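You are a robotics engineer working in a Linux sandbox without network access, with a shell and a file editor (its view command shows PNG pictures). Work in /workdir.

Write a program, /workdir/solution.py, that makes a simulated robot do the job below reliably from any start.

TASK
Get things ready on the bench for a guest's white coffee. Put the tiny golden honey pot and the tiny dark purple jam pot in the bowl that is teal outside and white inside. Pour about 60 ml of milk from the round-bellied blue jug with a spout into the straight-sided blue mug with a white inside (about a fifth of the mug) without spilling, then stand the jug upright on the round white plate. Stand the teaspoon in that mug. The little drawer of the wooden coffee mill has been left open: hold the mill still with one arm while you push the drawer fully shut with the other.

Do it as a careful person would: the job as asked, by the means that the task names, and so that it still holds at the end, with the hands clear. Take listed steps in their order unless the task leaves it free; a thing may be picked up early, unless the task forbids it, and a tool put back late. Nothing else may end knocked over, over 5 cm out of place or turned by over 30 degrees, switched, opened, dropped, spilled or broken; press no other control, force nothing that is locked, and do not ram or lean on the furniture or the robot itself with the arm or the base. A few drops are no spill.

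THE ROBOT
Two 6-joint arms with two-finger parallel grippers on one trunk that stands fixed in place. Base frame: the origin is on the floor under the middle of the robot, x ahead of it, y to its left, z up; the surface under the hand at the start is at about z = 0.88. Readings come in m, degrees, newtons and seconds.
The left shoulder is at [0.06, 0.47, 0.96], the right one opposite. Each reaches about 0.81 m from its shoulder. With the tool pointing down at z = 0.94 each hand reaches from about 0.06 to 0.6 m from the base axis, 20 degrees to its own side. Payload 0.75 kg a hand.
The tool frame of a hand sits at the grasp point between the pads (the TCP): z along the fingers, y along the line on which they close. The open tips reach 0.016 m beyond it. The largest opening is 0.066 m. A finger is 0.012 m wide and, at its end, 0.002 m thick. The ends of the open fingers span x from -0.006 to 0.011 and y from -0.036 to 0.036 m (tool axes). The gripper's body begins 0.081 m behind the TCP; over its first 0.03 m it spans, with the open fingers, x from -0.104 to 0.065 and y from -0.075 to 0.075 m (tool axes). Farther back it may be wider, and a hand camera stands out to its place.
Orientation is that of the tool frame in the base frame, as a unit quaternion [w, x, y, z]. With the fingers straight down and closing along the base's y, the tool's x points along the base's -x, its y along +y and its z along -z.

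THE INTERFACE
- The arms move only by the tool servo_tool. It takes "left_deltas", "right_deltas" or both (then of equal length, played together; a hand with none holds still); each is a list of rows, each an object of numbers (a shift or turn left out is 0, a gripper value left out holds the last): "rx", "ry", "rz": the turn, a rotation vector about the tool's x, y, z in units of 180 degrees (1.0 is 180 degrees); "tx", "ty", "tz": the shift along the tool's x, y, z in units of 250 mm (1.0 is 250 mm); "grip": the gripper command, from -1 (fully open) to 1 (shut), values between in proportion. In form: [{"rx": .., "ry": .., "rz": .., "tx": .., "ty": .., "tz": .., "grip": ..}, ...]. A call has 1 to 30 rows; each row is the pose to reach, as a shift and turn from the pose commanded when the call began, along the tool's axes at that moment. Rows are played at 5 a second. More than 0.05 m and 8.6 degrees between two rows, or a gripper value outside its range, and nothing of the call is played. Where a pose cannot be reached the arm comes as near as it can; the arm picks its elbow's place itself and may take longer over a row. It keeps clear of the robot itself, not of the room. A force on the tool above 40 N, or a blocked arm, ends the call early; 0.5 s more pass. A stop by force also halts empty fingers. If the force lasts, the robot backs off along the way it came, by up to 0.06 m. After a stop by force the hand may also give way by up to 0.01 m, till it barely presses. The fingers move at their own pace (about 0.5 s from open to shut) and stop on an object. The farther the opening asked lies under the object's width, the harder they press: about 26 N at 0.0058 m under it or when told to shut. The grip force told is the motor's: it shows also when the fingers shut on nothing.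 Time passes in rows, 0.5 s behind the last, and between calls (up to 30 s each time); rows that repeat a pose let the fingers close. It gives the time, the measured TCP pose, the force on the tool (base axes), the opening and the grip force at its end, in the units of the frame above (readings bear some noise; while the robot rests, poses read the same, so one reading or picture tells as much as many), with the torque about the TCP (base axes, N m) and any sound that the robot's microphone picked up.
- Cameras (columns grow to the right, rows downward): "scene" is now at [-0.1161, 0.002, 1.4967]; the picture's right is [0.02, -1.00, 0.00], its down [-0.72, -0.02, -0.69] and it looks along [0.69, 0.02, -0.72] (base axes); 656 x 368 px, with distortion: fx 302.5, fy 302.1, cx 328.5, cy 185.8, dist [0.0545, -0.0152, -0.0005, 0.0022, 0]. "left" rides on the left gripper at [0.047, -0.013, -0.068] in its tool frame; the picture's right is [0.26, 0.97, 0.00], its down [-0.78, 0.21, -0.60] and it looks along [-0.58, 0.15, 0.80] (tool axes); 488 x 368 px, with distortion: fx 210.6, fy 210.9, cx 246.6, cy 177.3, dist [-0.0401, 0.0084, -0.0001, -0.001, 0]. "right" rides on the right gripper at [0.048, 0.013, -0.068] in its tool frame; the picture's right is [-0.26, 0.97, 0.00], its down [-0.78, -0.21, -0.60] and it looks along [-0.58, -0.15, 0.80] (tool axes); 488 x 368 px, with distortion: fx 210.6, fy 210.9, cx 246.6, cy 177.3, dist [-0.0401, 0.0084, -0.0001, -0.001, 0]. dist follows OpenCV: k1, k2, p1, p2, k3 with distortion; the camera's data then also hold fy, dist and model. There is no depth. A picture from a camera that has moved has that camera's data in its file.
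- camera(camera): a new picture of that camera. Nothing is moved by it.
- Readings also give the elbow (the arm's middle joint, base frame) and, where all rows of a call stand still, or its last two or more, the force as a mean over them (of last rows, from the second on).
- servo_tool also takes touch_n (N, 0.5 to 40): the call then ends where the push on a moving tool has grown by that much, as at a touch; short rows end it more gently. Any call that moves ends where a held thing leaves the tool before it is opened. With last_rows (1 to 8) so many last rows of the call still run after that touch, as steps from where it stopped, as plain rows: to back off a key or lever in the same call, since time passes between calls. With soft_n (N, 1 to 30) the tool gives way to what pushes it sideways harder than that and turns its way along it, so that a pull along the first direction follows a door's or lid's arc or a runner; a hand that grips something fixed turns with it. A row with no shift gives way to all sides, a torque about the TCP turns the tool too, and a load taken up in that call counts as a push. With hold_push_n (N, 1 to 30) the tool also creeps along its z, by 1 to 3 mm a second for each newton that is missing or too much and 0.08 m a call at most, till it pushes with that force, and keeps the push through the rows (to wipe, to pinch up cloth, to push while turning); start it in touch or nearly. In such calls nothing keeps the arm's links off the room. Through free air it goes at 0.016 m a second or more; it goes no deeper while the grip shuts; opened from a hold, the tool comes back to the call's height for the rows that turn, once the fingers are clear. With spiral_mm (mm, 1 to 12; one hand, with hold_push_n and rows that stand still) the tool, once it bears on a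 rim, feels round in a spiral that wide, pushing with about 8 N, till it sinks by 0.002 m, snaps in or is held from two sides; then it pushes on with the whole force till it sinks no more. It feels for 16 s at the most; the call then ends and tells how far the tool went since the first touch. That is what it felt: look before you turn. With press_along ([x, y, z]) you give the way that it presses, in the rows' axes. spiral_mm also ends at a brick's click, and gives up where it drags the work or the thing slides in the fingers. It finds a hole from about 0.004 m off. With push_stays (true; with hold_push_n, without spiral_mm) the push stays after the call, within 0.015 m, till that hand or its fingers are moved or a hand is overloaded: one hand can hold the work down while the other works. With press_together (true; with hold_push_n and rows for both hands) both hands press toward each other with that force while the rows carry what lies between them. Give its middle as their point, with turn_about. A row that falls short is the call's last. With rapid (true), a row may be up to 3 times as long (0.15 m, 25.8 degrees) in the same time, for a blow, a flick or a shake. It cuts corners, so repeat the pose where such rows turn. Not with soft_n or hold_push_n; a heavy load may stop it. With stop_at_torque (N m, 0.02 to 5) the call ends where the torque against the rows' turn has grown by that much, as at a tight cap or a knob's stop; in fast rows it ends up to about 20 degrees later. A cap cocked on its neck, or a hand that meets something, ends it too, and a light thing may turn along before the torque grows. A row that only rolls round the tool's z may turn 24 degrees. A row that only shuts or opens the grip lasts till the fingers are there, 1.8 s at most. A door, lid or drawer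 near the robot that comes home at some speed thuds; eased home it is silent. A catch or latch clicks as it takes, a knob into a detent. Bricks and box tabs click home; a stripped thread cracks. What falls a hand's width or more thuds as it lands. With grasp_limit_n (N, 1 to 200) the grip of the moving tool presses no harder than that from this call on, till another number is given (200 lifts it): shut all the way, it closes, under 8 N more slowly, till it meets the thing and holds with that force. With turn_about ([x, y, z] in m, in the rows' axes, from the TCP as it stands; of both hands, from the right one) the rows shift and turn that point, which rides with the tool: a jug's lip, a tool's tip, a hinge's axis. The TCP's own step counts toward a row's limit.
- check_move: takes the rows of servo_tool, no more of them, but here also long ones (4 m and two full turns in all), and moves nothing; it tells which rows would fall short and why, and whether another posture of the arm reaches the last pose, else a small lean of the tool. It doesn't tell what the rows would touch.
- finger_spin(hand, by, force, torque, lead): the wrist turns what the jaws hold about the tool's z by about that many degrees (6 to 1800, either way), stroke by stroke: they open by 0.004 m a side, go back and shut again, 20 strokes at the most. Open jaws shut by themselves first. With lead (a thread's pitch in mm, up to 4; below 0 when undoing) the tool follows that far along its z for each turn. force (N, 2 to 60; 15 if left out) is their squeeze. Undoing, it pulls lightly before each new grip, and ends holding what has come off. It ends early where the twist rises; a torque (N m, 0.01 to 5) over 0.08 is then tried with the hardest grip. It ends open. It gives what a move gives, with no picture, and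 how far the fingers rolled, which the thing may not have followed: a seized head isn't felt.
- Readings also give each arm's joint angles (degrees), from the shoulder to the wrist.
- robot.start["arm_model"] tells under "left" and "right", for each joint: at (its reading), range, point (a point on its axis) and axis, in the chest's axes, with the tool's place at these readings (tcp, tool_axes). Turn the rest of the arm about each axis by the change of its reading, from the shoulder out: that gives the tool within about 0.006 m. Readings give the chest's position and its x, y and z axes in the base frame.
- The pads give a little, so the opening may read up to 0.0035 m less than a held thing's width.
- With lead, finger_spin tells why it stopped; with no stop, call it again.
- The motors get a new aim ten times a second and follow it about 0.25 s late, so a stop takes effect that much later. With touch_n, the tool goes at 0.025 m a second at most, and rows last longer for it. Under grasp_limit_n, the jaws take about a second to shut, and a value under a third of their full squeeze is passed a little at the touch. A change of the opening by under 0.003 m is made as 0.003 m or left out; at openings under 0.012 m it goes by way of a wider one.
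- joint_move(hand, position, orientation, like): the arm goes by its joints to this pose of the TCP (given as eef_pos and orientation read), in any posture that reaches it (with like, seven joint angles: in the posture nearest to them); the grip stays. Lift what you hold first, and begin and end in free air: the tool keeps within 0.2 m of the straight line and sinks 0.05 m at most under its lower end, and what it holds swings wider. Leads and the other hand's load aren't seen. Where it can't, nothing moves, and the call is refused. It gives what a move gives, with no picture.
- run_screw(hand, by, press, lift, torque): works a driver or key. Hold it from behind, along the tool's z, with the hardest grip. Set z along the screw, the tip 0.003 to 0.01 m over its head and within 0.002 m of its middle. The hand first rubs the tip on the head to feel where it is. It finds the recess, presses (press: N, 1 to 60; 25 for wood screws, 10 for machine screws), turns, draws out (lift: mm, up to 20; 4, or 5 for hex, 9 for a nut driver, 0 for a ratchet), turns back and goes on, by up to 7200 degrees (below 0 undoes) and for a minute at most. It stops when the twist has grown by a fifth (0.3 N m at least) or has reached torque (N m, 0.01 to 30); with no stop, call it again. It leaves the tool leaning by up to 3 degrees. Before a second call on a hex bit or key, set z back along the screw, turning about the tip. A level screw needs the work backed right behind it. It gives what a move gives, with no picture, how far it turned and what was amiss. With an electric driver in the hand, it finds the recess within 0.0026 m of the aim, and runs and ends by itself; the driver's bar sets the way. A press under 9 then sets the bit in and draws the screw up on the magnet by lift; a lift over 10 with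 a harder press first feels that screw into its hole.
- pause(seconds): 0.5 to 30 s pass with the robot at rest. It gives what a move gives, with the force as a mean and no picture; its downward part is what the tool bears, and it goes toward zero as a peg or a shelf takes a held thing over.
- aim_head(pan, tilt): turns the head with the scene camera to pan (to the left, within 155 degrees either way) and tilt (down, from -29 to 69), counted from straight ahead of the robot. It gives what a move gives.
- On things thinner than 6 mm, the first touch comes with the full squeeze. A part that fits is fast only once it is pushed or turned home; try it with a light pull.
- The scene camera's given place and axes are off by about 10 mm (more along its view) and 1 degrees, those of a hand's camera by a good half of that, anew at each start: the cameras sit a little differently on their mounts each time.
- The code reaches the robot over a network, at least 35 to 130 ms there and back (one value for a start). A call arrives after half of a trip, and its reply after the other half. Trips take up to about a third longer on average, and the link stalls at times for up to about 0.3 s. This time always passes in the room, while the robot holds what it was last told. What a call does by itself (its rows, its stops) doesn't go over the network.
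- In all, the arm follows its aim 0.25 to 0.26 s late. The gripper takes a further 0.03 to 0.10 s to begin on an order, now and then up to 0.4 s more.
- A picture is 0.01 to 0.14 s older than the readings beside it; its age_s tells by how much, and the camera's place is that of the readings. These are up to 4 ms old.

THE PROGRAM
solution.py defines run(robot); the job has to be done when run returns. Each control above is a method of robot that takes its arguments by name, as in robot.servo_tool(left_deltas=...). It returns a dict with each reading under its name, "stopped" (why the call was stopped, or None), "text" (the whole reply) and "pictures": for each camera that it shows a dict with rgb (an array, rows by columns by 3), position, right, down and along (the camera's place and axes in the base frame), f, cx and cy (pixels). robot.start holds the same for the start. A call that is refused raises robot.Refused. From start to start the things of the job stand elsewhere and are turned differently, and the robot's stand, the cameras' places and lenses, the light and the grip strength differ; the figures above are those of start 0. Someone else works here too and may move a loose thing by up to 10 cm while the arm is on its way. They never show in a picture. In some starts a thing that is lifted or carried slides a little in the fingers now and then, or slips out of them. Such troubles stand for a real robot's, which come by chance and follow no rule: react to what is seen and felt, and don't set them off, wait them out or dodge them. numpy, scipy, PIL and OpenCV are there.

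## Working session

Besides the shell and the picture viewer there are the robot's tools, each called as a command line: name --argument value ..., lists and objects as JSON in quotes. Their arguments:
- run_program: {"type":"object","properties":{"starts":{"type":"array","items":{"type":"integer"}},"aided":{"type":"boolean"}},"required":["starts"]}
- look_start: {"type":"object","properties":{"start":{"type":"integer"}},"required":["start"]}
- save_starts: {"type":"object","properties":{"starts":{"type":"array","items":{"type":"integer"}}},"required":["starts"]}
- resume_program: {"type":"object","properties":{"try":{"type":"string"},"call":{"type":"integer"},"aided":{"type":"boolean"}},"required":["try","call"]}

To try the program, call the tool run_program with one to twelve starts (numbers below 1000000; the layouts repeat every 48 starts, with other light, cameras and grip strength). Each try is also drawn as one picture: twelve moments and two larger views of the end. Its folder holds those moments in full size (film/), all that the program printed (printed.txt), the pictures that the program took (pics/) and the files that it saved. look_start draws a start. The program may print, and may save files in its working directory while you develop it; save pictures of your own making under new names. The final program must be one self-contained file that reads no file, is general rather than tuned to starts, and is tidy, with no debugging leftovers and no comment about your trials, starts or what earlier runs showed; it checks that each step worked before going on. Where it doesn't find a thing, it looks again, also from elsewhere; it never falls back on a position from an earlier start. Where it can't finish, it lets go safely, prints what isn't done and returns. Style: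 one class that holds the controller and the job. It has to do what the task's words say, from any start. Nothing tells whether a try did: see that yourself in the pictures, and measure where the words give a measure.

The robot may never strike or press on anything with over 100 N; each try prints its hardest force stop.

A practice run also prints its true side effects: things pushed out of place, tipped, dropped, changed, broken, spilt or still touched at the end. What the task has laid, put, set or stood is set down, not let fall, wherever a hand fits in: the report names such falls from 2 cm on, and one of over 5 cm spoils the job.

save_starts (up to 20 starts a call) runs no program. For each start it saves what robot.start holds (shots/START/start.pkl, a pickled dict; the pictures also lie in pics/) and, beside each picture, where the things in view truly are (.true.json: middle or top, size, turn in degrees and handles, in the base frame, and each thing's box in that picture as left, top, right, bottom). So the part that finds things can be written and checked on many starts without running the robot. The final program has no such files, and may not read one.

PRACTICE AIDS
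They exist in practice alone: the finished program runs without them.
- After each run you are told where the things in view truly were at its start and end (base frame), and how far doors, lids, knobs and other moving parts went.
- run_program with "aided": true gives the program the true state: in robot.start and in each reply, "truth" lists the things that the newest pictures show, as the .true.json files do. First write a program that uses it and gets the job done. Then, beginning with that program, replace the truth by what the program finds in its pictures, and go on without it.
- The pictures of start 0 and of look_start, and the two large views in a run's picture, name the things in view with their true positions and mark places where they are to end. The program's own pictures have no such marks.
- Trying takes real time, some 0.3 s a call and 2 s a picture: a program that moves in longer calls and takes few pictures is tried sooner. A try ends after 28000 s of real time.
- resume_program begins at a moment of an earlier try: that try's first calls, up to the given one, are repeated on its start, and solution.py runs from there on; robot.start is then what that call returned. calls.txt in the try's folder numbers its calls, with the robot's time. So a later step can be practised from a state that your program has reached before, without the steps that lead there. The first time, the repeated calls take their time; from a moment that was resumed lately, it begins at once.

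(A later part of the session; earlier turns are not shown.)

```bash
cd /workdir/dev; sed -n 1,260p src/f_job.py
```

```text
    # ------------------------------------------------------------------ the pots

    def lettering(self, view, name):
        """The share of dark marks where a pot's lid should be; the bare bowl has none."""
        lid = self.project(view, moved(self.pose(name), ring(0.017, 0.041)))
        inside = (self.paint([Record(pixels=lid)], view.size) >= 0) & ~self.screen(view)
        size = int(0.4 * np.ptp(lid, axis=0).max()) | 1
        marks = cv2.morphologyEx(2 * np.log(view.shade[..., 2]), cv2.MORPH_BLACKHAT, np.ones((size, size))) > 0.25
        self.debug("check", view, name, marks[inside].sum() / (inside.sum() + 1))
        return marks[inside].sum() / (inside.sum() + 1)

    def put_pot(self, name):
        """Stand a pot in the bowl, to one side of the middle and across from a pot that is there."""
        if self.things[name].holder == "bowl":
            return
        self.glance(name, "bowl")
        heading, lean, roll = grid(np.arange(24) * 15 * DEG, np.array([0, 15, 30]) * DEG, (0, np.pi))
        grip = Record(grasps=fingertips(0, 0.017, heading, lean, roll), costs=0.004 * lean,
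                      opening=OPEN, widths=(0.03, 0.047))
        sides, offset = np.arange(8) * 45 * DEG, 0.019
        for other in self.known():
            if self.things[other].holder == "bowl":
                x, y = self.own_pose(other)[:2, 3]
                sides, offset = np.arctan2(-y, -x) + np.zeros(1), np.clip(0.044 - np.hypot(x, y), 0.015, 0.028)
        side, spin = grid(sides, np.arange(12) * 30 * DEG)
        goals = turn("z", side) @ shift(offset, 0, BOWL_FLOOR) @ turn("z", spin)
        hand = self.move(name, grip, Record(holder="bowl", goals=goals, costs=0.0, above=0.08, opening=0.054))
        if self.lettering(self.look(hand), name) < 0.06:
            self.forget(name)
            raise RuntimeError(f"the {name} is not in the bowl")

    # ------------------------------------------------------------------ the milk

    def pouring(self, azimuth, skew, tilt):
        """The jug's pose with its lip over the mug: its foot swung up toward an azimuth, its spout turned by skew."""
        tilts = np.array([36, 42, 50, 60, 80]) * DEG
        back, above = (np.interp(tilt, tilts, row) * MM for row in ((12, 9, 6, 5, 5), (53, 48, 39, 29, 23)))
        return (shift(*self.pose("mug")[:3, 3]) @ turn("z", azimuth) @ shift(back, 0, MUG_RIM + above)
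                @ turn("y", -np.asarray(tilt)) @ turn("z", skew) @ shift(*-JUG_LIP))

    def pour_merits(self, grasps):
        """Ways to pour (azimuth, skew), and the merit of each grasp (rows) for each of them (columns)."""
        ways = grid(np.arange(36) * 10 * DEG, np.arange(-32, 33, 8) * DEG)
        stations = self.pouring(*ways[..., None], np.array([78, 36, 50, 64]) * DEG)
        gaps = self.load_gaps("right", "jug", grasps, stations, 0.006)
        merits = np.min([self.merit("right", stations[:, i] @ grasps[:, None], gaps + 0.003) for i in (0, 1)], 0)
        return ways.T, np.where(gaps > 0, merits - 0.012 * np.abs(ways[1]), -1)

    def check_unhooked(self):
        """Neither the jug nor the drawer can be moved while the drawer's handle runs through the jug's."""
        if {"jug", "mill"} <= set(self.known()) and self.things["jug"].holder is None:
            if self.distance(moved(self.pose("jug"), JUG_LOOP[None]), ["drawer"], clutter=False)[0] < 0.008:
                raise RuntimeError("the handles of the jug and the drawer are hooked into each other")

    def take_jug(self):
        """Take the jug by its handle in the right hand; if need be, first turn it on the bench by its neck."""
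        if self.held("right") == "jug" and self.width("right") < 0.02:
            return
        self.check_unhooked()
        heading, lean, roll = grid(np.r_[-40:41:20, 140:221:20] * DEG, np.array([5, 20, 35, 45]) * DEG, (0, np.pi))
        neck = Record(grasps=fingertips(0, 0.08, heading, lean, roll) @ shift(z=0.004), opening=OPEN,
                      costs=0.002 * np.abs(np.sin(heading)) + 0.002 * lean, widths=(0.05, 0.064))
        lean, roll = grid(np.array([17, 22, 26]) * DEG, (0, np.pi))
        grasps = fingertips(0.0395, 0.0552 - 0.008 * lean, np.pi, lean, roll)
        prospects = self.pour_merits(grasps)[1].max(1) - 0.02 * np.abs(lean - 22 * DEG)
        self.debug("note", "prospects", prospects.round(4))
        if prospects.max() < -0.5:
            raise RuntimeError("the mug is out of reach")
        handle = Record(grasps=grasps, opening=0.03, costs=prospects.max() - prospects, widths=(0.002, 0.016))

        def merits(stands):
            elbows = np.nan_to_num(self.solve("right", shift(z=0.03) @ stands[:, None] @ grasps)[..., 2])
            return self.grasp_merits("right", "jug", stands, handle) - 0.025 * ramp(elbows, 52 * DEG, 28 * DEG)

        for least in (0.002, -0.008):
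            if self.things["jug"].holder not in HANDS and merits(self.pose("jug")[None]).max() > least:
                break
            self.rearrange("jug", neck, lambda stands: merits(stands).max(1))
            self.park("left")
        choices = merits(self.pose("jug")[None])[0]
        self.debug("note", "handle grasps", choices.round(4))
        if choices.max() < -0.5:
            raise RuntimeError("the jug's handle is out of reach")
        self.pick("right", "jug", grasps[choices.argmax()], handle)

    def watch_post(self, stations):
        """The merit and pose of the left hand that keeps off the jug's stations and sees past the first into the mug."""
        mug, later = self.pose("mug")[:3, 3], self.tool_for("jug", stations)
        heading, roll, pitch, distance = grid(np.arange(24) * 15 * DEG, np.arange(8) * 45 * DEG,
                                              np.array([-25, -10, 5]) * DEG, (0.16, 0.2, 0.25, 0.3))
        eyes = (shift(*mug) @ shift(z=MUG_RIM) @ pointing(heading, 30 * DEG, roll) @ shift(z=-distance)
                @ turn("x", pitch))
        poses = eyes @ np.linalg.inv(self.mount["left"])
        gaps = self.clearance("left", poses, OPEN, later=later)
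        free = gaps > 0.003
        if not free.any():
            return -1.0, None
        around = heading[free, None] + np.linspace(-50, 50, 7) * DEG
        marks = mug + np.stack(np.broadcast_arrays(np.cos(around), np.sin(around), 0.6), -1) * MUG_RADIUS
        rays = marks[..., None, :] + (eyes[free, None, :3, 3] - marks)[..., None, :] * np.linspace(0.3, 1, 9)[:, None]
        centres, radii = self.arm_balls("right", self.solve("right", later[0]), 0.006, self.load("right"))
        clear = (np.linalg.norm(rays[..., None, :] - centres, axis=-1) - radii).min((-1, -2)) > 0.004
        x, y, z = (np.linalg.inv(eyes[free]) @ stations[0] @ shift(z=0.06))[:, :3, 3].T
        jug_aside = ramp(np.hypot(0.5 * x, y + 0.35 * z) / z, 0.35, 0.7)
        merits = (self.merit("left", poses[free], gaps[free] / 2) - 0.04 * distance[free] - 0.006 * jug_aside
                  - 0.03 * ramp(clear.mean(1), 0.9, 0))
        return merits.max(), poses[free][merits.argmax()]

    def plan_pour(self):
        """The way to pour with the jug as it is held, and the left hand's post for watching."""
        ways, merits = self.pour_merits(np.linalg.inv(self.own_pose("jug"))[None])
        plans = []
        for i in np.argsort(-merits[0])[:16]:
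            if merits[0, i] > -0.5:
                merit, post = self.watch_post(self.pouring(*ways[i], np.array([36, 56, 76]) * DEG))
                plans.append((merits[0, i] + merit, ways[i], post))
        merit, way, post = max(plans, key=lambda plan: plan[0], default=(-1, None, None))
        if merit < -0.5:
            raise RuntimeError("there is no room to pour")
        self.debug("note", "pour plan", round(merit, 4), way / DEG, post[:3, 3].round(3))
        return way, post

    def mug_wall(self, view, heights, span):
        """The log colours of the mug's far inner wall, by height (rows) and way round, and where they are in sight."""
        mug = self.pose("mug")
        eye = moved(np.linalg.inv(mug), view.pose[None, :3, 3])[0]
        around = np.arctan2(-eye[1], -eye[0]) + np.arange(-span, span + DEG, 2.5 * DEG)
        wall = np.stack(np.broadcast_arrays(MUG_RADIUS * np.cos(around), MUG_RADIUS * np.sin(around), heights[:, None]), -1)
        mouth = wall + (eye - wall) * (MUG_RIM - wall[..., 2:]) / (eye[2] - wall[..., 2:])
        pixels = self.project(view, moved(mug, wall.reshape(-1, 3))).reshape(wall.shape[:2] + (2,))
        clear = np.hypot(mouth[..., 0], mouth[..., 1]) < MUG_RADIUS - 0.001
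        clear &= self.sample(np.float32(~self.misleading(view, "mug")), pixels) > 0.9
        return 2 * np.log(self.sample(view.shade, pixels) + 1e-3), clear

    def milk_in_mug(self, view, least, most):
        """Millilitres in the mug, between two bounds, by the line that the milk draws on the wall; None without one."""
        heights = np.arange(5, 45, 0.5) * MM
        colours, clear = self.mug_wall(view, heights, 60 * DEG)
        clear = clear[:-4] & clear[4:]
        steps = np.abs(cv2.blur((colours[:-4] - colours[4:]).mean(-1) * clear, (7, 1)))
        strength = (np.minimum(steps, 0.2) * clear).sum(1) / (clear.sum(1) + 8)
        volumes = (heights[2:-2] - MUG_FLOOR) * np.pi * MUG_RADIUS ** 2 * 1e6
        self.debug("milk", view, heights[strength.argmax() + 2], strength, clear)
        strength[(volumes < least) | (volumes > most)] = 0
        return volumes[strength.argmax()] if strength.max() > 0.05 else None

    def tip_jug(self, way, tilt, pace):
        tilts = np.linspace(tilt_of(self.pose("jug")), tilt, 40)[1:]
        self.follow("right", self.tool_for("jug", self.pouring(*way, tilts)), pace)

    def pour_portion(self, way, tilt):
        """Tip the jug so far, let the milk run, tip it back and measure what the mug holds."""
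        try:
            self.tip_jug(way, tilt, 0.4)
            self.now = self.robot.pause(seconds=2.5)
            self.check_load("right")
            self.look("right")
            reached = tilt_of(self.pose("jug"))
        finally:
            self.tip_jug(way, REST_TILT, 0.6)
        self.now = self.robot.pause(seconds=1)
        before, degrees = self.poured.ml, max(reached - self.poured.tilt, 0) / DEG
        ml = self.milk_in_mug(self.look("left", "mug", 0.5, loads=False), before - 5, before + 7 * degrees + 20)
        if ml is None:
            ml = before + 4.5 * degrees * (before > 5)
        self.poured = Record(ml=max(ml, before), tilt=max(reached, self.poured.tilt))
        self.debug("note", "portion", round(tilt / DEG, 1), round(reached / DEG, 1), round(ml))

    def pour_milk(self):
        """Pour in portions, each tipped a little farther, while the left hand's camera sees the milk rise."""
        self.glance("jug", "mug")
        self.park("left")
        self.take_jug()
        way, post = self.plan_pour()
        self.travel("right", self.tool_for("jug", self.pouring(*way, REST_TILT)))
        self.look("right")
        self.travel("left", post)
        self.look("left", "mug", 8.0)
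        self.settle("right", self.tool_for("jug", self.pouring(*way, REST_TILT)), 0.003)
        tilts = np.arange(50, 92) * DEG
        for _ in range(9):
            gaps = self.clearance("right", self.tool_for("jug", self.pouring(*way, tilts)), 0.006, self.load("right"))
            limit = tilts[np.cumsum(gaps < -0.004) == 0].max(initial=0)
            if self.poured.ml > MILK_ML - 5 or self.poured.tilt > limit - 1.5 * DEG:
                break
            step = np.clip((MILK_ML + 1 - self.poured.ml) / 5.6, 1.2, 9) * DEG
            self.pour_portion(way, min(self.poured.tilt + step, limit))
        self.park("left")
        if self.poured.ml < MILK_ML - 10:
            raise RuntimeError(f"the mug holds only {self.poured.ml:.0f} ml")
        print(f"The mug holds about {self.poured.ml:.0f} ml of milk.")

    def put_jug(self):
        """Stand the jug on the plate."""
        if self.things["jug"].holder == "plate":
            return
        self.glance("jug", "plate")
        self.take_jug()
        x, y, heading = grid((-0.015, 0, 0.015), (-0.015, 0, 0.015), np.arange(24) * 15 * DEG)
        self.set_down("jug", Record(holder="plate", goals=shift(x, y, PLATE_FLOOR) @ turn("z", heading),
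                                    costs=0.15 * np.hypot(x, y), above=0.05, opening=0.03))
        self.loosen("jug", (4, 4, 0), 3)
        view = self.register(self.view("right"), ["plate", "jug"])
        self.debug("note", "jug on plate", (self.own_pose("jug")[:3, 3] / MM).round(), round(tilt_of(self.pose("jug")) / DEG))
        if "jug" in view.gone or tilt_of(self.pose("jug")) > 15 * DEG:
            self.forget("jug")
            raise RuntimeError("the jug does not stand on the plate")

    # ------------------------------------------------------------------ the spoon

    def streak_in_mug(self, view):
        """How much darker than the white wall beside it something narrow in the mug is."""
        colours, clear = self.mug_wall(view, np.arange(30, 84) * MM, 90 * DEG)
        marks = cv2.morphologyEx(np.where(clear, colours[..., 2], np.float32(-9)), cv2.MORPH_BLACKHAT, np.ones((1, 19)))
        self.debug("check", view, "spoon", np.sort((marks * clear).max(1))[-4])
        return np.sort((marks * clear).max(1))[-4]

    @staticmethod
    def spoon_grip(alongs, leans, opening):
        """Pinches of the lying spoon's handle, at places along it (mm) and with leans toward its bowl (degrees)."""
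        along, lean, roll = grid(np.array(alongs) * MM, np.array(leans) * DEG, (0, np.pi))
        return Record(grasps=fingertips(along, 0.0005 + 0.005 * np.abs(np.sin(lean)), 0.0, lean, roll),
                      costs=0.001 * roll + 0.1 * np.abs(along + 0.086), opening=opening, widths=(0.0012, 0.013))

    def free_spoon(self, grip, place):
        """Lay the spoon where there is room for one of the grasps that can take it to its place."""
        def merits(stands):
            options = []
            for hand in HANDS:
                prospects = self.place_merits(hand, "spoon", grip.grasps, place).max(1)
                best = np.argsort(-prospects)[:6]
                good = Record(grasps=grip.grasps[best], costs=-prospects[best], opening=grip.opening)
                options.append(self.grasp_merits(hand, "spoon", stands, good))
            return np.max(options, (0, 2))

        self.rearrange("spoon", self.spoon_grip(range(-100, -29, 10), range(-45, 46, 15), 0.019), merits)

    def put_spoon(self):
        """Take the spoon near the end of its handle and stand it in the mug, bowl down, leaning away from the mill."""
        if self.things["spoon"].holder == "mug":
            return
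        self.glance("spoon", "mug")
        grip = self.spoon_grip((-86, -76), (0, 15, 30, 40, 50), 0.026)
        side, lean, spin = grid(np.arange(12) * 30 * DEG, np.array([8, 15]) * DEG, np.arange(8) * 45 * DEG)
        goals = turn("z", side) @ shift(z=MUG_FLOOR + 0.003) @ turn("y", np.pi / 2 + lean) @ turn("x", spin)
        ends = (self.pose("mug") @ turn("z", side) @ shift(0.045, 0, 0.11))[:, :3, 3]
        room = self.distance(ends, {"mill"} & set(self.known()), clutter=False).clip(0, 0.25)
        place = Record(holder="mug", goals=goals @ shift(*-SPOON_TIP), costs=-0.01 * lean - 0.06 * room,
                       above=0.1, opening=0.03)
        if self.things["spoon"].holder is None and self.choose_grasp("spoon", grip, place)[0] < -0.5:
            self.free_spoon(grip, place)
        hand = self.move("spoon", grip, place)
        if self.streak_in_mug(self.look(hand)) < 0.25:
            self.park(hand)
            if self.streak_in_mug(self.register(self.view("scene"))) < 0.17:
                self.forget("spoon")
                raise RuntimeError("the spoon is not in the mug")

    # ------------------------------------------------------------------ the mill
```

```bash
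cd /workdir/dev; sed -n 260,440p src/f_job.py
```

```text
    # ------------------------------------------------------------------ the mill

    @staticmethod
    def pushing(gap, along, heading, lean, roll, steeper):
        """Fingertips on the drawer's front while it is open by a gap; the wider it is open, the steeper they stand."""
        return shift(y=-DRAWER_FRONT - gap) @ fingertips(along, 0.061, heading, lean - steeper * ramp(gap, 0, 0.08), roll)

    def before_push(self, push):
        return shift(z=0.02) @ self.pushing(self.drawer_gap() + 0.02, *push)

    def drawer_pushes(self):
        """Ways for shut fingers to bear on the drawer's front and pass over its handle, and their costs."""
        pushes = grid((-0.029, 0, 0.029), np.r_[15:166:15] * DEG, np.r_[40:81:10] * DEG, np.arange(8) * 45 * DEG,
                      (0, 25 * DEG))
        along, heading, lean, roll, steeper = pushes
        balls = np.r_[FINGER_BALLS[1:], FINGER_BALLS[1:] * (1, -1, 1, 1)]
        poses = self.pose("mill") @ self.pushing(self.drawer_gap(), along, heading, lean, roll, 0)
        gaps = (self.distance(moved(poses, balls[:, :3]), ["drawer"], clutter=False) - balls[:, 3]).min(1)
        costs = (0.1 * np.abs(along) - 0.008 * np.sin(heading) * np.sin(lean - steeper / 2)
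                 + 0.014 * ramp(gaps, 0.008, 0))
        return pushes[:, gaps > 0], costs[gaps > 0]

    @staticmethod
    def mill_holds():
        """Pinches of the hopper's rim and of the lid's corners: the grasps, where to check their room, and costs."""
        side, slant, heading, lean, roll = grid(np.arange(24) * 15 * DEG, np.array([5, 17, 29]) * DEG,
                                                (np.pi / 2, -np.pi / 2), np.r_[0:61:15] * DEG, (0, np.pi))
        rims = (turn("z", side) @ shift(HOPPER_RADIUS, 0, HOPPER_RIM) @ turn("y", slant)
                @ fingertips(0, -0.003, heading, lean, roll) @ shift(z=0.01 / np.cos(lean)))
        costs = 0.01 * np.abs(slant - 17 * DEG) + 0.002 * lean
        side, heading, lean, roll = grid(np.r_[45:360:90] * DEG, np.r_[-45:46:15] * DEG, np.r_[60:91:10] * DEG,
                                         (np.pi / 2, -np.pi / 2))
        corners = turn("z", side) @ fingertips(MILL_CORNER, MILL_LID, np.pi + heading, lean, roll)
        return (np.r_[rims, corners], np.r_[rims, corners @ shift(z=-0.016)],
                np.r_[costs, 0.012 + 0.003 * np.abs(heading) - 0.004 * lean])

    def plan_mill(self, opening):
        """Which hand holds the mill and how, and which pushes the drawer and how."""
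        holds, checks, hold_costs = self.mill_holds()
        pushes, push_costs = self.drawer_pushes()
        mill, plans = self.pose("mill"), []
        stations = mill @ ([self.pushing(gap, *pushes) for gap in np.linspace(0.009, self.drawer_gap() + 0.01, 4)]
                           + [self.before_push(pushes)])
        for holder, pusher in (HANDS, HANDS[::-1]):
            home = mill @ self.pushing(-0.008, *pushes)
            reached = np.flatnonzero(~np.isnan(self.solve(pusher, home)[:, 0]))
            gaps = self.clearance(pusher, stations[:, reached], 0.0, near=("drawer",)).min(0)
            merits = np.where(gaps > 0, self.merit(pusher, home[reached], gaps) - push_costs[reached], -1)
            hold_gaps = self.grasp_gaps(holder, mill @ checks, opening, ())
            free = np.flatnonzero(hold_gaps > 0)
            for i in np.argsort(-merits)[:40:3]:
                if merits[i] > -0.5 and len(free):
                    poses = mill @ holds[free]
                    gaps = self.clearance(holder, poses, opening, near=("mill",), later=stations[:, reached[i]])
                    gaps = np.minimum(gaps, 2 * hold_gaps[free])
                    totals = np.where(gaps > 0, merits[i] + self.merit(holder, poses, gaps) - hold_costs[free], -1)
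                    plans.append((totals.max(), holder, holds[free[totals.argmax()]], pusher, pushes[:, reached[i]]))
        plan = max(plans, key=lambda plan: plan[0], default=(-1,))
        if plan[0] < -0.5:
            raise RuntimeError("there is no room for both hands at the mill")
        self.debug("note", "mill plan", round(plan[0], 4), plan[1], plan[2][:3, 2:].T.round(3).tolist(), plan[4][0], (plan[4][1:] / DEG).round())
        return plan[1:]

    def track_mill(self, hand, doubt=2):
        """The mill's pose by a new view, if it may have shifted by so many millimetres and degrees."""
        self.loosen("mill", (doubt, doubt, 0), (0, 0, doubt))
        self.look(hand)
        return self.pose("mill")

    def push_home(self, holder, pusher, push):
        """Ease the drawer in, step by step, till it holds the fingers back or the mill begins to give way."""
        self.opening[pusher] = 0.0
        gap = self.drawer_gap() + 0.008
        self.travel(pusher, self.pose("mill") @ self.before_push(push), 0.004)
        self.reach(pusher, self.track_mill(pusher) @ self.pushing(gap, *push), 0.002)
        self.settle(pusher, self.track_mill(pusher) @ self.pushing(gap, *push), 0.002)
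        mill = self.track_mill(holder)
        for goal in np.array([45, 28, 19, 12, 6, 3, 0, -2.5, -5, -8]) * MM:
            if goal < gap:
                self.follow(pusher, mill @ self.pushing(np.linspace(gap, goal, 8)[1:], *push),
                            0.15 if goal > 0.02 else 0.05, free=goal > 0.015)
                gap = goal
                self.set_drawer(max(gap, 0))
                front = self.track_mill(holder) @ shift(y=-DRAWER_FRONT)
                given = (np.linalg.inv(mill) @ front)[1, 3] + DRAWER_FRONT
                ahead = -(np.linalg.inv(front) @ self.tool(pusher) @ shift(*TIP))[1, 3]
                self.debug("note", "pushed", round(goal, 4), "given", round(given, 4), "ahead", round(ahead, 4), "z", round((self.tool(pusher) @ shift(*TIP))[2, 3] - BENCH, 4))
                if given > 0.004 or (ahead < 0.005 and (given > 0.0015 or ahead - goal > 0.006)):
                    break
        self.set_drawer(0)
        self.slide(pusher, shift(z=0.007) @ mill @ self.pushing(gap + 0.005, *push), 0.1, free=False)
        self.slide(pusher, shift(z=0.014) @ mill @ self.pushing(max(gap, 0) + 0.018, *push), 0.3, free=False)

    def shut_drawer(self):
        """Hold the mill by its hopper or its lid and push the drawer home with the other hand's fingertips."""
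        self.survey("mill")
        self.check_unhooked()
        pinch = Record(opening=0.034, widths=(0.0005, 0.02))
        holder, hold, pusher, push = self.plan_mill(pinch.opening)
        self.clasp(holder, "mill", hold, pinch)
        self.track_mill(holder, 4)
        self.push_home(holder, pusher, push)
        self.debug("shot", pusher, "mill")
        self.grip(holder, pinch.opening)
        self.withdraw(holder)
        self.survey("mill")
        self.debug("note", "drawer gap", round(self.drawer_gap(), 4))
        if self.drawer_gap() > 0.018:
            raise RuntimeError("the drawer is still open")

    # ------------------------------------------------------------------ the whole job

    def recover(self):
        """After a mishap: forget what has slipped out, and draw empty hands back from what they touch."""
        for hand in HANDS:
            name = self.held(hand)
            if name and self.width(hand) < self.least_width[hand]:
                self.forget(name)
            if not self.held(hand) and self.clearance(hand, self.tool(hand)[None], self.width(hand))[0] < 0.015:
                self.grip(hand, max(self.opening[hand], min(self.width(hand) + 0.02, OPEN)))
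                self.withdraw(hand)

    def put_aside(self):
        """Stand whatever the hands hold on the bench."""
        for hand in filter(self.held, HANDS):
            self.set_down(self.held(hand), self.bench_place(self.held(hand), min(self.width(hand) + 0.024, OPEN)))

    def attempt(self, action, tries):
        """Do a step, with new tries after mishaps; tells whether it got done.

        When the same mishap keeps coming back, the last try starts with empty hands.
        """
        troubles, repeats = [], 0
        while len(troubles) < tries and repeats < 4:
            try:
                if troubles:
                    self.recover()
                if repeats == 3:
                    self.put_aside()
                action()
                return True
            except (RuntimeError, self.robot.Refused) as trouble:
                troubles.append(str(trouble))
                repeats, self.troubled = troubles.count(troubles[-1]), True
                self.debug("note", "TROUBLE", trouble)
                if repeats == 1:
                    print(f"At {self.now['time']:.0f} s: {trouble}.")
        return False

    def begin(self):
        for hand in HANDS:
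            self.view(hand, self.robot.start["pictures"][hand])
        for hand in HANDS:
            self.place_joints(hand, self.solve(hand, self.lookout(hand)))

    def finish(self):
        for hand in sorted(HANDS, key=lambda hand: self.tool(hand)[0, 3]):
            self.park(hand)

    def run(self):
        steps = {"put the honey pot in the bowl": lambda: self.put_pot("honey"),
                 "put the jam pot in the bowl": lambda: self.put_pot("jam"),
                 "pour the milk": self.pour_milk,
                 "stand the jug on the plate": self.put_jug,
                 "stand the teaspoon in the mug": self.put_spoon,
                 "shut the mill's drawer": self.shut_drawer}
        self.attempt(self.begin, 2)
        undone = []
        for description, step in steps.items():
            self.debug("note", "STEP", description)
            if not self.attempt(step, 7):
                undone.append(description)
                self.attempt(self.recover, 1)
                self.attempt(self.put_aside, 3)
        self.attempt(self.finish, 3)
        print("Not done: " + "; ".join(undone) + "." if undone else "All done.")


def run(robot):
    CoffeeJob(robot).run()
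```

```bash
cd /workdir/dev; cat src/c_vision.py | sed -n 1,330p
```

```text
    # ------------------------------------------------------------------ pictures

    def colour_maps(self, camera, rgb):
        """How much each pixel is of each colour, judged against the colour of the bench."""
        logs = np.log(cv2.GaussianBlur(rgb.astype(np.float32), (0, 0), 0.7) + 4)
        tone = np.dstack([logs[..., 0] - logs[..., 1], logs[..., 2] - logs[..., 1], logs[..., 1]])
        bench = self.bench_colour.get(camera, np.array([0.33, -0.54, 4.7]))
        some = tone[::4, ::4].reshape(-1, 3)
        for window in (1,) if camera in self.bench_colour else (2, 1.5, 1):
            alike = (np.abs(some - bench) < (0.07 * window, 0.13 * window, 0.7)).all(1)
            if alike.mean() > 0.05:
                bench = np.median(some[alike], 0)
        self.bench_colour.setdefault(camera, bench)
        red, blue, light = cv2.split(tone - bench.astype(np.float32))
        maps = {"blue": ramp(blue - np.clip(-1.6 * red, 0, 0.55), 0.08, 0.22) * ramp(red, 0.2, 0.08),
                "teal": ramp(red, -0.33, -0.45) * ramp(blue, 0.75, 0.6) * ramp(blue, 0, 0.15),
                "gold": ramp(blue + 0.7 * np.maximum(red, 0), -0.12, -0.32) * ramp(red, -0.3, -0.15)}
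        maps["white"] = (ramp(blue, 0.16, 0.3) * ramp(red, -0.05, -0.15) * ramp(light, -1.0, -0.6)
                         * (1 - maps["blue"]) * (1 - maps["teal"]))
        maps["wood"] = ramp(red, 0.1, 0.2) * (1 - maps["gold"])
        maps["purple"] = maps["wood"] * ramp(blue, -0.25, 0) * ramp(light, -0.6, -0.9)
        maps["dark"] = ramp(light, -0.6, -1.1) * ramp(red, 0.3, 0.15) * ramp(blue, 0.85, 0.7)
        maps["bench"] = ramp(np.abs(red + 0.5 * blue), 0.14, 0.07) * ramp(np.abs(blue - 0.05), 0.33, 0.2)
        small = cv2.medianBlur(np.ascontiguousarray(rgb[::2, ::2]), 11 if camera == "scene" else 41)
        odd = logs - np.log(cv2.resize(small, rgb.shape[1::-1]).astype(np.float32) + 4)
        odd = np.hypot(2.5 * np.maximum(odd[..., 2] - odd[..., 0], 0), np.maximum(np.abs(odd[..., 1]) - 0.2, 0))
        sharp = np.hypot(*np.gradient(cv2.GaussianBlur(logs, (0, 0), 0.8), axis=(0, 1))).max(2)
        sharp = cv2.morphologyEx(ramp(sharp, 0.03, 0.07), cv2.MORPH_CLOSE, cv2.getStructuringElement(cv2.MORPH_ELLIPSE, (13, 13)))
        maps["steel"] = np.maximum(ramp(odd, 0.2, 0.55), 1 - maps["bench"]) * cv2.erode(sharp, None)
        return maps

    def view(self, camera, picture=None):
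        """Take a picture and prepare it for fitting."""
        if picture is None:
            picture = self.robot.camera(camera=camera)["pictures"][camera]
        given = np.eye(4)
        given[:3] = np.array([picture[key] for key in ("right", "down", "along", "position")]).T
        given[:3, :3] = Rotation.from_matrix(given[:3, :3]).as_matrix()
        if camera in HANDS:
            q = self.joints(camera)
            given = self.mount[camera] = np.linalg.inv(self.read_tool(camera, q)) @ given
            travel = min(1.0, np.abs(q - self.last_view.get(camera, q)).max() / (20 * DEG) + 0.2)
            self.loosen(camera + " base", 0.7 * travel, 0.1 * travel)
            self.last_view[camera] = q
        rgb = picture["rgb"]
        view = Record(camera=camera, given=given, lens=picture, size=rgb.shape[:2],
                      maps=self.colour_maps(camera, rgb),
                      shade=np.sqrt(cv2.GaussianBlur(rgb.astype(np.float32), (0, 0), 0.6) + 2) / 4)
        self.aim(view)
        self.calibrate(view)
        return view

    def camera_pose(self, view):
        pose = view.given @ nudge(self.state[self.slot[view.camera]])
        return self.tool(view.camera) @ pose if view.camera in HANDS else pose

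    def aim(self, view):
        """Bring a view's camera pose up to date with the calibration."""
        view.pose = self.camera_pose(view)
        view.back = np.linalg.inv(view.pose)

    @staticmethod
    def project(view, points):
        x, y, z = moved(view.back, points).T
        x, y = x / np.maximum(z, 0.01), y / np.maximum(z, 0.01)
        lens = view.lens
        k1, k2, p1, p2 = lens.get("dist", np.zeros(4))[:4]
        square = np.minimum(x * x + y * y, 3)
        gain = 1 + k1 * square + k2 * square ** 2 + 2 * (p1 * y + p2 * x)
        return np.c_[lens["cx"] + lens["f"] * (x * gain + p2 * square),
                     lens["cy"] + lens.get("fy", lens["f"]) * (y * gain + p1 * square)]

    @staticmethod
    def sample(image, pixels):
        pixels = pixels.astype(np.float32)
        return cv2.remap(image, pixels[..., 0], pixels[..., 1], cv2.INTER_LINEAR)

    def hulls(self, view, name, pose, pieces=None):
        """The picture outlines of a thing's convex pieces."""
        result, eye = [], (view.pose - pose)[:3, 3] @ pose[:3, :3]
        for colour, points in self.things[name].pieces if pieces is None else pieces:
            edge_on = np.ptp(points[:, 2]) == 0 and eye[2] - points[0, 2] < 0.2 * np.hypot(*eye[:2])
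            points = moved(pose, points)
            if edge_on or moved(view.back, points)[:, 2].min() < 0.012:
                colour = "any"
            pixels = self.project(view, points)
            corners = cv2.convexHull(pixels.astype(np.float32), returnPoints=False)[:, 0]
            pixels = pixels[corners]
            if (pixels.max(0) > 0).all() and (pixels.min(0) < view.size[::-1]).all():
                if moved(view.back, points)[:, 2].max() > 0.02:
                    result.append(Record(name=name, colour=colour, points=points[corners], pixels=pixels))
        return result

    def finger_hulls(self, view, side):
        """The outlines of a finger in its own hand's camera: the tip, and the rest as a screen."""
        tip = [[-2.3, 0, 16], [7.5, 0, 16], [7.5, 1, 16], [-2.3, 1, 16]]
        middle = [[-8.3, 0, -15], [10, 0, -15], [14.4, 12.7, -15], [-8, 12.7, -15]]
        root = [[-18, -1, -55], [16, -1, -55], [27, 32, -55], [-18, 32, -55]]
        pieces = [(colour, (np.array(points) * MM + (0, self.width(view.camera) / 2, 0)) * (1, side, 1))
                  for colour, points in (("dark", tip + middle), ("any", middle + root))]
        return self.hulls(view, "fingers", self.tool(view.camera), pieces)

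    @staticmethod
    def paint(hulls, size, origin=0.0, scale=1.0):
        labels = np.full(size, -1, np.int16)
        for i, hull in enumerate(hulls):
            cv2.fillConvexPoly(labels, np.int32((hull.pixels - origin) * scale * 8), i, shift=3)
        return labels

    def screen(self, view, fingers=True):
        """The pixels that the robot's own parts may hide."""
        hidden = np.zeros(view.size, np.uint8)
        for hand in HANDS:
            if hand != view.camera:
                centres, radii = self.arm_balls(hand, self.joints(hand), self.width(hand))
                depths = moved(view.back, centres)[:, 2]
                for pixel, depth, radius in zip(self.project(view, centres), depths, radii):
                    if depth > 0.04:
                        cv2.circle(hidden, tuple(map(int, pixel)), int(view.lens["f"] * (1.15 * radius + 0.003) / depth), 1, -1)
            elif fingers:
                own = self.paint(self.finger_hulls(view, 1) + self.finger_hulls(view, -1), view.size)
                hidden |= cv2.dilate(np.uint8(own >= 0), np.ones((9, 9)))
        return hidden > 0

    def range_to(self, view, name, pose):
        """A thing's distance from the camera, for the order of drawing; flat things go first."""
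        if name == "drawer":
            pose = pose @ shift(y=-0.05)
        far = np.linalg.norm(pose[:2, 3] - view.pose[:2, 3])
        under = {"plate": 1.0, "bowl": 0.06, "spoon": 0.05}.get(name, 0.0)
        return -1.0 if self.things[name].holder in HANDS else far + under

    def scenery(self, view, names):
        """The outlines of these things from far to near, each with its range."""
        hulls = []
        for name in names:
            pose = self.pose(name)
            for hull in self.hulls(view, name, pose):
                hull.range = self.range_to(view, name, pose)
                hulls.append(hull)
        return sorted(hulls, key=lambda hull: -hull.range)

    def ranges(self, view, names):
        """For each pixel, the range of the nearest of these things."""
        hulls = self.scenery(view, names)
        return np.array([hull.range for hull in hulls] + [9.0], np.float32)[self.paint(hulls, view.size)]

    def match(self, view, hulls, reach, hidden):
        """Slide outlines over the picture to where they fit best.

        Gives the step in pixels, a score up to 1, the share and the pixels in sight, and the pixels explained.
        """
        coloured = [hull for hull in hulls if hull.colour != "any"]
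        nothing = Record(step=np.zeros(2), score=0.0, share=0.0, area=0.0, explained=0.0)
        if not coloured:
            return nothing
        pixels = np.concatenate([hull.pixels for hull in coloured])
        low, high = np.maximum(pixels.min(0), -150), np.minimum(pixels.max(0), np.add(view.size[::-1], 150))
        area = min(np.prod(high - low), 2 * sum(cv2.contourArea(np.float32(hull.pixels)) for hull in coloured))
        scale = min(1.0, 36 / np.sqrt(area + 1))
        origin, size, pad = low - 5 / scale, np.int32((high - low) * scale + 11), int(np.ceil(reach * scale))
        colours = np.array([hull.colour for hull in hulls] + ["none"])[self.paint(hulls, size[::-1], origin, scale)]
        body = (colours != "none") & (colours != "any")
        if not body.any():
            return nothing
        window = np.c_[np.eye(2) * scale, pad - origin * scale]

        def cut(image):
            return cv2.warpAffine(image, window, tuple(size + 2 * pad))

        def total(image, mask):
            return cv2.matchTemplate(image, np.float32(mask), cv2.TM_CCORR)

        clear = cut(np.uint8(~hidden)).astype(np.float32)
        score, weights, explained = 0.0, 0.0, 0.0
        for colour in np.unique(colours[body]):
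            inside = colours == colour
            around = (cv2.dilate(np.uint8(inside), np.ones((7, 7))) > 0) & ~inside & (colours != "any")
            amount = cut(view.maps[colour]) * clear
            found, visible = total(amount, inside), total(clear, inside)
            stray = (total(amount, around) + 0.03 * around.sum()) / (total(clear, around) + 0.06 * around.sum() + 1e-3)
            weight = inside.sum() ** 0.25
            score += weight * (found / (visible + 0.05 * inside.sum()) - stray)
            weights += weight
            explained += 2.5 * found - visible
        best = np.unravel_index(np.argmax(score), score.shape)
        in_sight = total(clear, body)[best]
        return Record(step=(np.array(best[::-1]) - pad) / scale, score=1.1 * score[best] / weights,
                      share=in_sight / body.sum(), area=in_sight / scale ** 2, explained=explained[best] / scale ** 2)

    def outline(self, view, hulls, hidden):
        """Points along the visible colour borders: hull, place in the room, pixel and normal."""
        labels = self.paint(hulls, view.size)
        colours = np.unique([hull.colour for hull in hulls] + ["none"], return_inverse=True)[1]
        rows = [np.zeros((0, 8))]
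        for i, hull in enumerate(hulls):
            if hull.colour == "any":
                continue
            sides = np.roll(hull.pixels, -1, 0) - hull.pixels
            lengths = np.hypot(*sides.T) + 1e-9
            marks = np.r_[0, np.cumsum(lengths)]
            along = np.arange(1.5, marks[-1], 3.0)
            side = np.searchsorted(marks, along) - 1
            share = ((along - marks[side]) / lengths[side])[:, None]
            pixels = hull.pixels[side] + sides[side] * share
            normals = sides[side][:, ::-1] * (1, -1) / lengths[side, None]
            points = hull.points[side] * (1 - share) + np.roll(hull.points, -1, 0)[side] * share
            found = np.c_[np.full(len(side), i), points, pixels, normals]
            found = found[((pixels > 4) & (pixels < np.add(view.size[::-1], -5))).all(1)]
            inner, outer = (tuple(np.int32(found[:, 4:6] + found[:, 6:] * step + 0.5).T[::-1]) for step in (-1, 1.6))
            rows.append(found[(colours[labels[inner]] == colours[i]) & (colours[labels[outer]] != colours[i])
                              & (labels[outer] < i) & ~hidden[outer]])
        rows = np.concatenate(rows)
        return rows[:, 0].astype(int), rows[:, 1:4], rows[:, 4:6], rows[:, 6:]

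    def edges(self, view, colours, pixels, normals, reach):
        """Along each normal, the nearby edge where the colour ends, and the trust in it."""
        steps = np.arange(-reach - 3, reach + 3.1, 0.5)
        lines = pixels[:, None] + normals[:, None] * steps[:, None]
        shade = sum(self.sample(view.shade, lines + side * normals[:, None, ::-1] * (1, -1)) for side in (-1, 0, 1)) / 3
        slope = np.linalg.norm(shade[:, 8:-4] - shade[:, 4:-8], axis=2)
        amount = np.zeros(lines.shape[:2])
        for colour in np.unique(colours):
            amount[colours == colour] = self.sample(view.maps[colour], lines[colours == colour])
        sums = np.cumsum(amount, 1)
        drop = (sums[:, 5:-7] - sums[:, :-12] - sums[:, 12:] + sums[:, 7:-5]) / 5
        steps, rows = steps[6:-6], np.arange(len(pixels))
        merit = np.minimum(slope, 1.5) * np.clip(drop + 0.15, 0, 0.7) * np.exp(-0.8 * (steps / reach) ** 2)
        best = np.clip(merit.argmax(1), 1, len(steps) - 2)
        for _ in range(2):
            best = np.clip(best + np.argmax([slope[rows, best + k] for k in (-1, 0, 1)], 0) - 1, 1, len(steps) - 2)
        before, peak, after = (slope[rows, best + k] for k in (-1, 0, 1))
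        offset = steps[best] + 0.25 * np.clip((before - after) / np.minimum(before - 2 * peak + after, -1e-6), -1, 1)
        return pixels + normals * offset[:, None], ramp(peak, 0.15, 0.5) * ramp(drop[rows, best], 0.02, 0.35)

    def slopes(self, view, names, points, normals):
        """How far points of things move along their picture normals with each entry of the state."""
        here = self.project(view, points)
        push = np.stack([((self.project(view, points + step * 1e-5) - here) * normals).sum(1) for step in np.eye(3)], 1) / 1e-5
        push = np.c_[push, np.cross(points, push)]
        result = -push @ self.sensitivity(lambda: self.camera_pose(view), self.blocks_of(view.camera))
        for name in np.unique(names):
            if name == "fingers":
                own = self.sensitivity(lambda: self.tool(view.camera), self.blocks_of(view.camera))
            else:
                own = self.sensitivity(lambda: self.pose(name), self.blocks_of(name))
            result[names == name] += push[names == name] @ own
        return result

    def correct(self, view, prior, slopes, misses, weights, tolerance):
        """Robust Kalman step from the prior state; gives the new covariance and what is still missed."""
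        misses = misses + slopes @ (self.state - prior)
        step = self.state - prior
        for width in (4, 2, 1.3, 1, 1):
            trust = weights / (1 + ((misses - slopes @ step) / (tolerance * width)) ** 2)
            gain = np.eye(len(prior)) + self.covariance @ (slopes.T @ (slopes * trust[:, None]))
            step = np.linalg.solve(gain, self.covariance @ (slopes.T @ (trust * misses)))
        self.state = prior + step
        self.aim(view)
        return np.linalg.solve(gain, self.covariance), misses - slopes @ step

    def spot(self, view, names):
        """Match things near where they are expected: their marks in the picture, and those that are gone."""
        hidden = self.screen(view, fingers="fingers" not in names)
        ranges = self.ranges(view, self.known())
        marks, gone = [], []
        for name in names:
            if name == "fingers":
                groups = [(self.finger_hulls(view, side), hidden) for side in (1, -1)]
            else:
                hulls = self.scenery(view, ["mill", "drawer"] if name == "mill" else [name])
                groups = [(hulls, hidden | (ranges < min(hull.range for hull in hulls) - 1e-4))] if hulls else []
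            for hulls, covered in groups:
                if not hulls:
                    continue
                point = np.mean([hull.points.mean(0) for hull in hulls[:1 if name == "fingers" else None]], 0)
                slopes = self.slopes(view, np.array([name] * 2), np.array([point] * 2), np.eye(2))
                reach = np.clip(3 * np.sqrt(np.diag(slopes @ self.covariance @ slopes.T).max()) + 3, 5, 50)
                fit = self.match(view, hulls, reach, covered)
                if (fit.share > 0.3 or fit.area > 5000) and fit.score > 0.38:
                    size = np.ptp(np.concatenate([hull.pixels for hull in hulls]), axis=0).min()
                    marks.append(Record(name=name, slopes=slopes, step=fit.step, score=fit.score,
                                        spread=(1.5 + 0.03 * min(size, 150)) / fit.share))
                elif fit.share > 0.6 and fit.score < 0.25:
                    gone.append(name)
                self.debug("spot", view, name, fit.step.round(), round(fit.score, 2), round(fit.share, 2), round(reach))
        return marks, gone

    def fit(self, view, marks, prior):
        """Move the state from the prior to the marks and on to the edges; gives its covariance and how well things fit."""
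        self.state = prior.copy()
        spread = np.repeat([mark.spread for mark in marks], 2)
        self.correct(view, prior, np.concatenate([mark.slopes for mark in marks]),
                     np.concatenate([mark.step for mark in marks]), spread ** -2, 2 * spread)
        spotted = [mark.name for mark in marks]
        spotted += ["drawer"] * ("mill" in spotted)
        hidden = self.screen(view, fingers="fingers" not in spotted)
        for reach in (8, 4, 3):
            if "fingers" in spotted:
                hulls = self.finger_hulls(view, 1) + self.finger_hulls(view, -1)
            else:
                hulls = self.scenery(view, [name for name in self.known() if name not in view.gone])
            for hull in hulls:
                hull.colour = hull.colour if hull.name in spotted else "any"
            index, points, pixels, normals = self.outline(view, hulls, hidden)
            if len(index) < 8:
                self.state = prior
                return self.covariance, {}
            owners, colours = (np.array([getattr(hull, key) for hull in hulls])[index] for key in ("name", "colour"))
            found, trust = self.edges(view, colours, pixels, normals, reach)
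            noise = np.hypot(0.4, 0.4 * MM * view.lens["f"] / moved(view.back, points)[:, 2])
            names, group, counts = np.unique(owners, return_inverse=True, return_counts=True)
            weights = trust * np.minimum(0.5, 14 / counts[group]) / noise ** 2
            covariance, left = self.correct(view, prior, self.slopes(view, owners, points, normals),
                                            ((found - self.project(view, points)) * normals).sum(1),
                                            weights, noise * (0.5 + reach / 4))
        shares = np.bincount(group, (trust > 0.2) & (np.abs(left) < 2 * noise + 0.5)) / counts
        return (covariance + covariance.T) / 2, dict(zip(names[counts > 8].tolist(), shares[counts > 8]))

    def register(self, view, names=None):
        """Fit the expected things to a view and update the state; notes which were seen or are gone."""
        if names is None:
            names = [name for name in self.known() if self.things[name].holder in (None,) + HANDS]
        prior = self.state.copy()
        self.aim(view)
        marks, view.gone = self.spot(view, names)
        view.seen = {}
        while marks:
            covariance, seen = self.fit(view, marks, prior)
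            misfits = [mark for mark in marks if seen.get(mark.name, 1) < np.clip(1 - mark.score, 0.2, 0.35)]
```

```bash
cd /workdir/dev; cat src/c_vision.py | sed -n 330,471p; cat build.py ed.py mkres.py
```

```text
            misfits = [mark for mark in marks if seen.get(mark.name, 1) < np.clip(1 - mark.score, 0.2, 0.35)]
            if not misfits:
                self.covariance, view.seen = covariance, seen
                break
            worst = min(misfits, key=lambda mark: mark.score)
            marks, self.state = [mark for mark in marks if mark is not worst], prior
            view.gone.append(worst.name)
        self.aim(view)
        self.debug("register", view)
        return view

    def calibrate(self, view):
        """Find where a hand's camera sits from its open fingers, unless that is known or they fit badly."""
        if view.camera in self.uncalibrated and self.width(view.camera) > 0.9 * OPEN:
            state, covariance = self.state.copy(), self.covariance.copy()
            if self.register(view, ["fingers"]).seen.get("fingers", 0) > 0.75:
                self.uncalibrated.remove(view.camera)
            else:
                self.state, self.covariance = state, covariance
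                self.aim(view)

    def others(self, name):
        return [other for other in self.known() if name not in (other, self.things[other].holder)]

    def misleading(self, view, name):
        """The pixels that tell nothing about a thing: the robot's, and those of things that look alike."""
        self.aim(view)
        alike = [other for other in self.others(name) if name == "spoon" or {name, other} == {"jug", "mug"}]
        return self.screen(view) | (cv2.dilate(np.uint8(self.ranges(view, alike) < 9), np.ones((5, 5))) > 0)

    def trial(self, views, name):
        """A function that matches a standing thing to the views at a place and heading, and tells how it fits."""
        thing = self.things[name]
        pieces = thing.pieces[:6] if name == "mill" else thing.pieces
        if name == "mill":
            pieces = [("wood", moved(self.own_pose("drawer"), self.things["drawer"].pieces[0][1]))] + pieces
        covers = [(self.misleading(view, name), self.ranges(view, self.others(name))) for view in views]

        def attempt(place, angle, reach):
            pose = shift(place[0], place[1], BENCH) @ turn("z", angle)
            corners = moved(shift(place[0], place[1], BENCH + thing.blob[1] * MM), np.eye(3) * (MM, MM, 0))
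            sums = np.array([0, 0, 0, 0, 1e-6])
            for view, (hidden, ranges) in zip(views, covers):
                here = self.project(view, corners)
                per_metre = (here[:2] - here[2]).T / MM
                size = np.linalg.norm(per_metre) / 1.4 + 1
                fit = self.match(view, self.hulls(view, name, pose, pieces), min(reach * size, 60),
                                 hidden | (ranges < self.range_to(view, name, pose)))
                step = np.clip(np.linalg.lstsq(per_metre, fit.step, rcond=None)[0], -2 * reach, 2 * reach)
                weight = fit.share ** 2 * min(size / 400, 1.5)
                sums += weight * np.r_[step, fit.score, 0, 1]
                sums[3] += fit.explained / (size * thing.blob[2] * MM) ** 2
            score = sums[2] / (sums[4] + 0.15)
            return Record(place=place[:2] + sums[:2] / sums[4], angle=angle, score=score, explained=sums[3],
                          merit=sums[2] if name == "spoon" else score + 0.3 * sums[3])

        return attempt

    def stand(self, name, place, angle, doubt_mm=20):
        """Take a thing to be standing on the bench about there."""
        self.assume(name, shift(place[0], place[1], BENCH) @ turn("z", angle), (doubt_mm, doubt_mm, 0.2),
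                    (0.05, 0.05, 12 if self.things[name].turns > 1 else 0))

    def set_drawer(self, gap):
        self.assume("drawer", shift(y=-gap), (0, 2, 0), 0, holder="mill")

    def drawer_gap(self):
        return -self.own_pose("drawer")[1, 3]

    def measure_drawer(self, views):
        """Find the gap by which the drawer stands open, as the one that explains the views best."""
        mill, gaps, merits = self.pose("mill"), np.arange(0, DRAWER_TRAVEL, 0.003), []
        for gap in gaps:
            self.set_drawer(gap)
            merits.append(self.trial(views, "mill")(mill[:2, 3], heading_of(mill), 0).explained)
        self.debug("drawer", (np.array(merits) - max(merits)).round(2))
        self.set_drawer(gaps[np.argmax(merits)] + 0.003)
        for view in views:
            self.register(view, ["mill"])

    def blobs(self, views, name):
        """The likeliest places on the bench for a thing, by patches of its colour in the views."""
        colour, height, radius = self.things[name].blob
        xs, ys = np.arange(0.14, 0.72, 0.005), np.arange(-0.6, 0.62, 0.005)
        places = np.c_[grid(xs, ys).T, np.full(len(xs) * len(ys), BENCH + height * MM)]
        strength, weights = 0.0, 0.3
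        for view in views:
            clear = np.float32(~self.misleading(view, name))
            pixels = self.project(view, places).reshape(len(xs), len(ys), 2)
            amount, bench = (self.sample(view.maps[key] * clear, pixels) for key in (colour, "bench"))
            patch = cv2.GaussianBlur(amount, (0, 0), radius / 9) - cv2.GaussianBlur(amount, (0, 0), radius / 4)
            strength += patch * (cv2.GaussianBlur(bench, (0, 0), 7) ** 2 if radius < 30 else 1)
            weights += cv2.GaussianBlur(self.sample(clear, pixels), (0, 0), 2)
        strength /= weights
        peaks = ((strength >= cv2.dilate(strength, np.ones((7, 7)))) & (strength > 0.003)).ravel()
        places = places[peaks][np.argsort(-strength.ravel()[peaks])]
        return places[self.distance(places * (1, 1, 0) + (0, 0, BENCH + 0.012), self.others(name), clutter=False) > 0.008]

    def search(self, views, name):
        """Look for a thing standing anywhere on the bench; tells whether it was found."""
        thing, attempt, fits = self.things[name], self.trial(views, name), []
        for place in self.blobs(views, name)[:12 if thing.turns == 1 else 7]:
            angles = np.arange(0, thing.turns, 2) * 2 * np.pi / thing.turns
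            fit = max((attempt(place, angle, 0.008 + 0.4 * thing.blob[2] * MM) for angle in angles), key=lambda f: f.merit)
            angles = fit.angle + np.arange(-3, 4) * np.pi / thing.turns if thing.turns > 1 else angles
            fits.append(max((attempt(fit.place, angle, 0.006) for angle in angles), key=lambda f: f.merit))
            self.debug("candidate", name, round(fits[-1].score, 2), round(fits[-1].merit, 2), fits[-1].place.round(3), round(fits[-1].angle / DEG))
        best = max(fits, key=lambda f: f.score, default=None)
        if best is None or best.score < thing.sure:
            return False
        self.stand(name, best.place, best.angle)
        return True

    def orient(self, views, name):
        """Try all headings of a fitted thing on the views, and fit it anew if another is better."""
        pose, attempt = self.pose(name), self.trial(views, name)
        angles = heading_of(pose) + np.arange(36) * 10 * DEG
        merits = np.array([attempt(pose[:2, 3], angle, 0).explained for angle in angles])
        self.debug("orient", name, round(angles[0] / DEG), (merits - merits[0]).round(2))
        if merits.max() > merits[0] + 0.05:
            self.stand(name, pose[:2, 3], angles[merits.argmax()], 6)
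            for view in views:
                self.register(view, [name])

    def locate(self, views):
        """Find whatever is unknown or has moved, in a view of the head and views of the hands."""
        for name in self.register(views[0]).gone:
            self.things[name].pose = None
        lost = [name for name, thing in self.things.items() if thing.pose is None and thing.blob]
        large = [name for name in lost if self.things[name].blob[2] > 30]
        if "mill" in lost:
            self.set_drawer(0.75 * DRAWER_TRAVEL)
        for names, usable in ((large, views[:1]), (lost, views)):
            found = [name for name in names if self.things[name].pose is None and self.search(usable, name)]
            self.register(views[0], found)
            for view in views[1:]:
                self.register(view)
            for name in set(found) & set(large):
                if self.things[name].turns > 1:
                    self.orient(views, name)
        if "mill" in self.known():
            self.measure_drawer(views)
import sys,glob,re
# build.py [experiment.py|final] -> solution.py ; always writes dev/sol.py (importable, with debug)
src=''.join(open(f).read() for f in sorted(glob.glob('/workdir/dev/src/*.py')))
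dbg=open('/workdir/dev/dbg.py').read()
open('/workdir/dev/sol.py','w').write(src+dbg)
if len(sys.argv)>1:
    if sys.argv[1]=='final': out=''.join(l for l in src.splitlines(True) if not l.strip().startswith('self.debug('))
    else: out=src+dbg+(open(sys.argv[1]).read() if sys.argv[1]!='debug' else '')
    open('/workdir/solution.py','w').write(out); compile(out,'solution.py','exec')
def sub(f,a,b,n=1):
    f='/workdir/dev/'+f; s=open(f).read(); assert s.count(a)>=1,(f,a); open(f,'w').write(s.replace(a,b) if n==0 else s.replace(a,b,n))
# mkres.py run snap-index experiment.py : builds solution.py = sol + embedded snapshot + experiment
import sys,pickle,base64,subprocess,zlib
S=pickle.load(open(f'/workdir/runs/{sys.argv[1]}/snap.pkl','rb')); k=int(sys.argv[2])
s=[x for x in S if x['i']==k][0]; s=dict(s); s['mount']={x['camera']:x['given'] for x in S if x['camera']!='scene'}
print('call',s['n'],'time',s['now']['time'])
pre='''
import base64,zlib
def restored(robot):
    s=pickle.loads(zlib.decompress(base64.b64decode(%r)))
    LOG[0]=open("log.txt","w"); J=CoffeeJob(Spy(robot)); J.now=s["now"]; J.state=s["state"]; J.covariance=np.float64(s["covariance"]); J.bench_colour=s["bench"]; J.mount=s["mount"]; J.uncalibrated=set()
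    for n,(p,h) in s["things"].items(): J.things[n].pose,J.things[n].holder=p,h; J.things[n].taken_from=None
    for h in HANDS:
        q=J.joints(h); J.opening[h]=0 if J.held(h) else J.width(h); J.least_width[h]=.001
    J.bench_front=min(J.pose(n)[0,3] for n in J.known())
    return J
def recommand(J,h,rising):
    J.rising[h]=np.array(rising,bool); q=J.joints(h); J.place_joints(h,q-J.lag(h,q,J.rising[h]))
''' % base64.b64encode(zlib.compress(pickle.dumps(s)))
open('/tmp/x.py','w').write(pre+open(sys.argv[3]).read()); subprocess.run(['python3','/workdir/dev/build.py','/tmp/x.py'])
```

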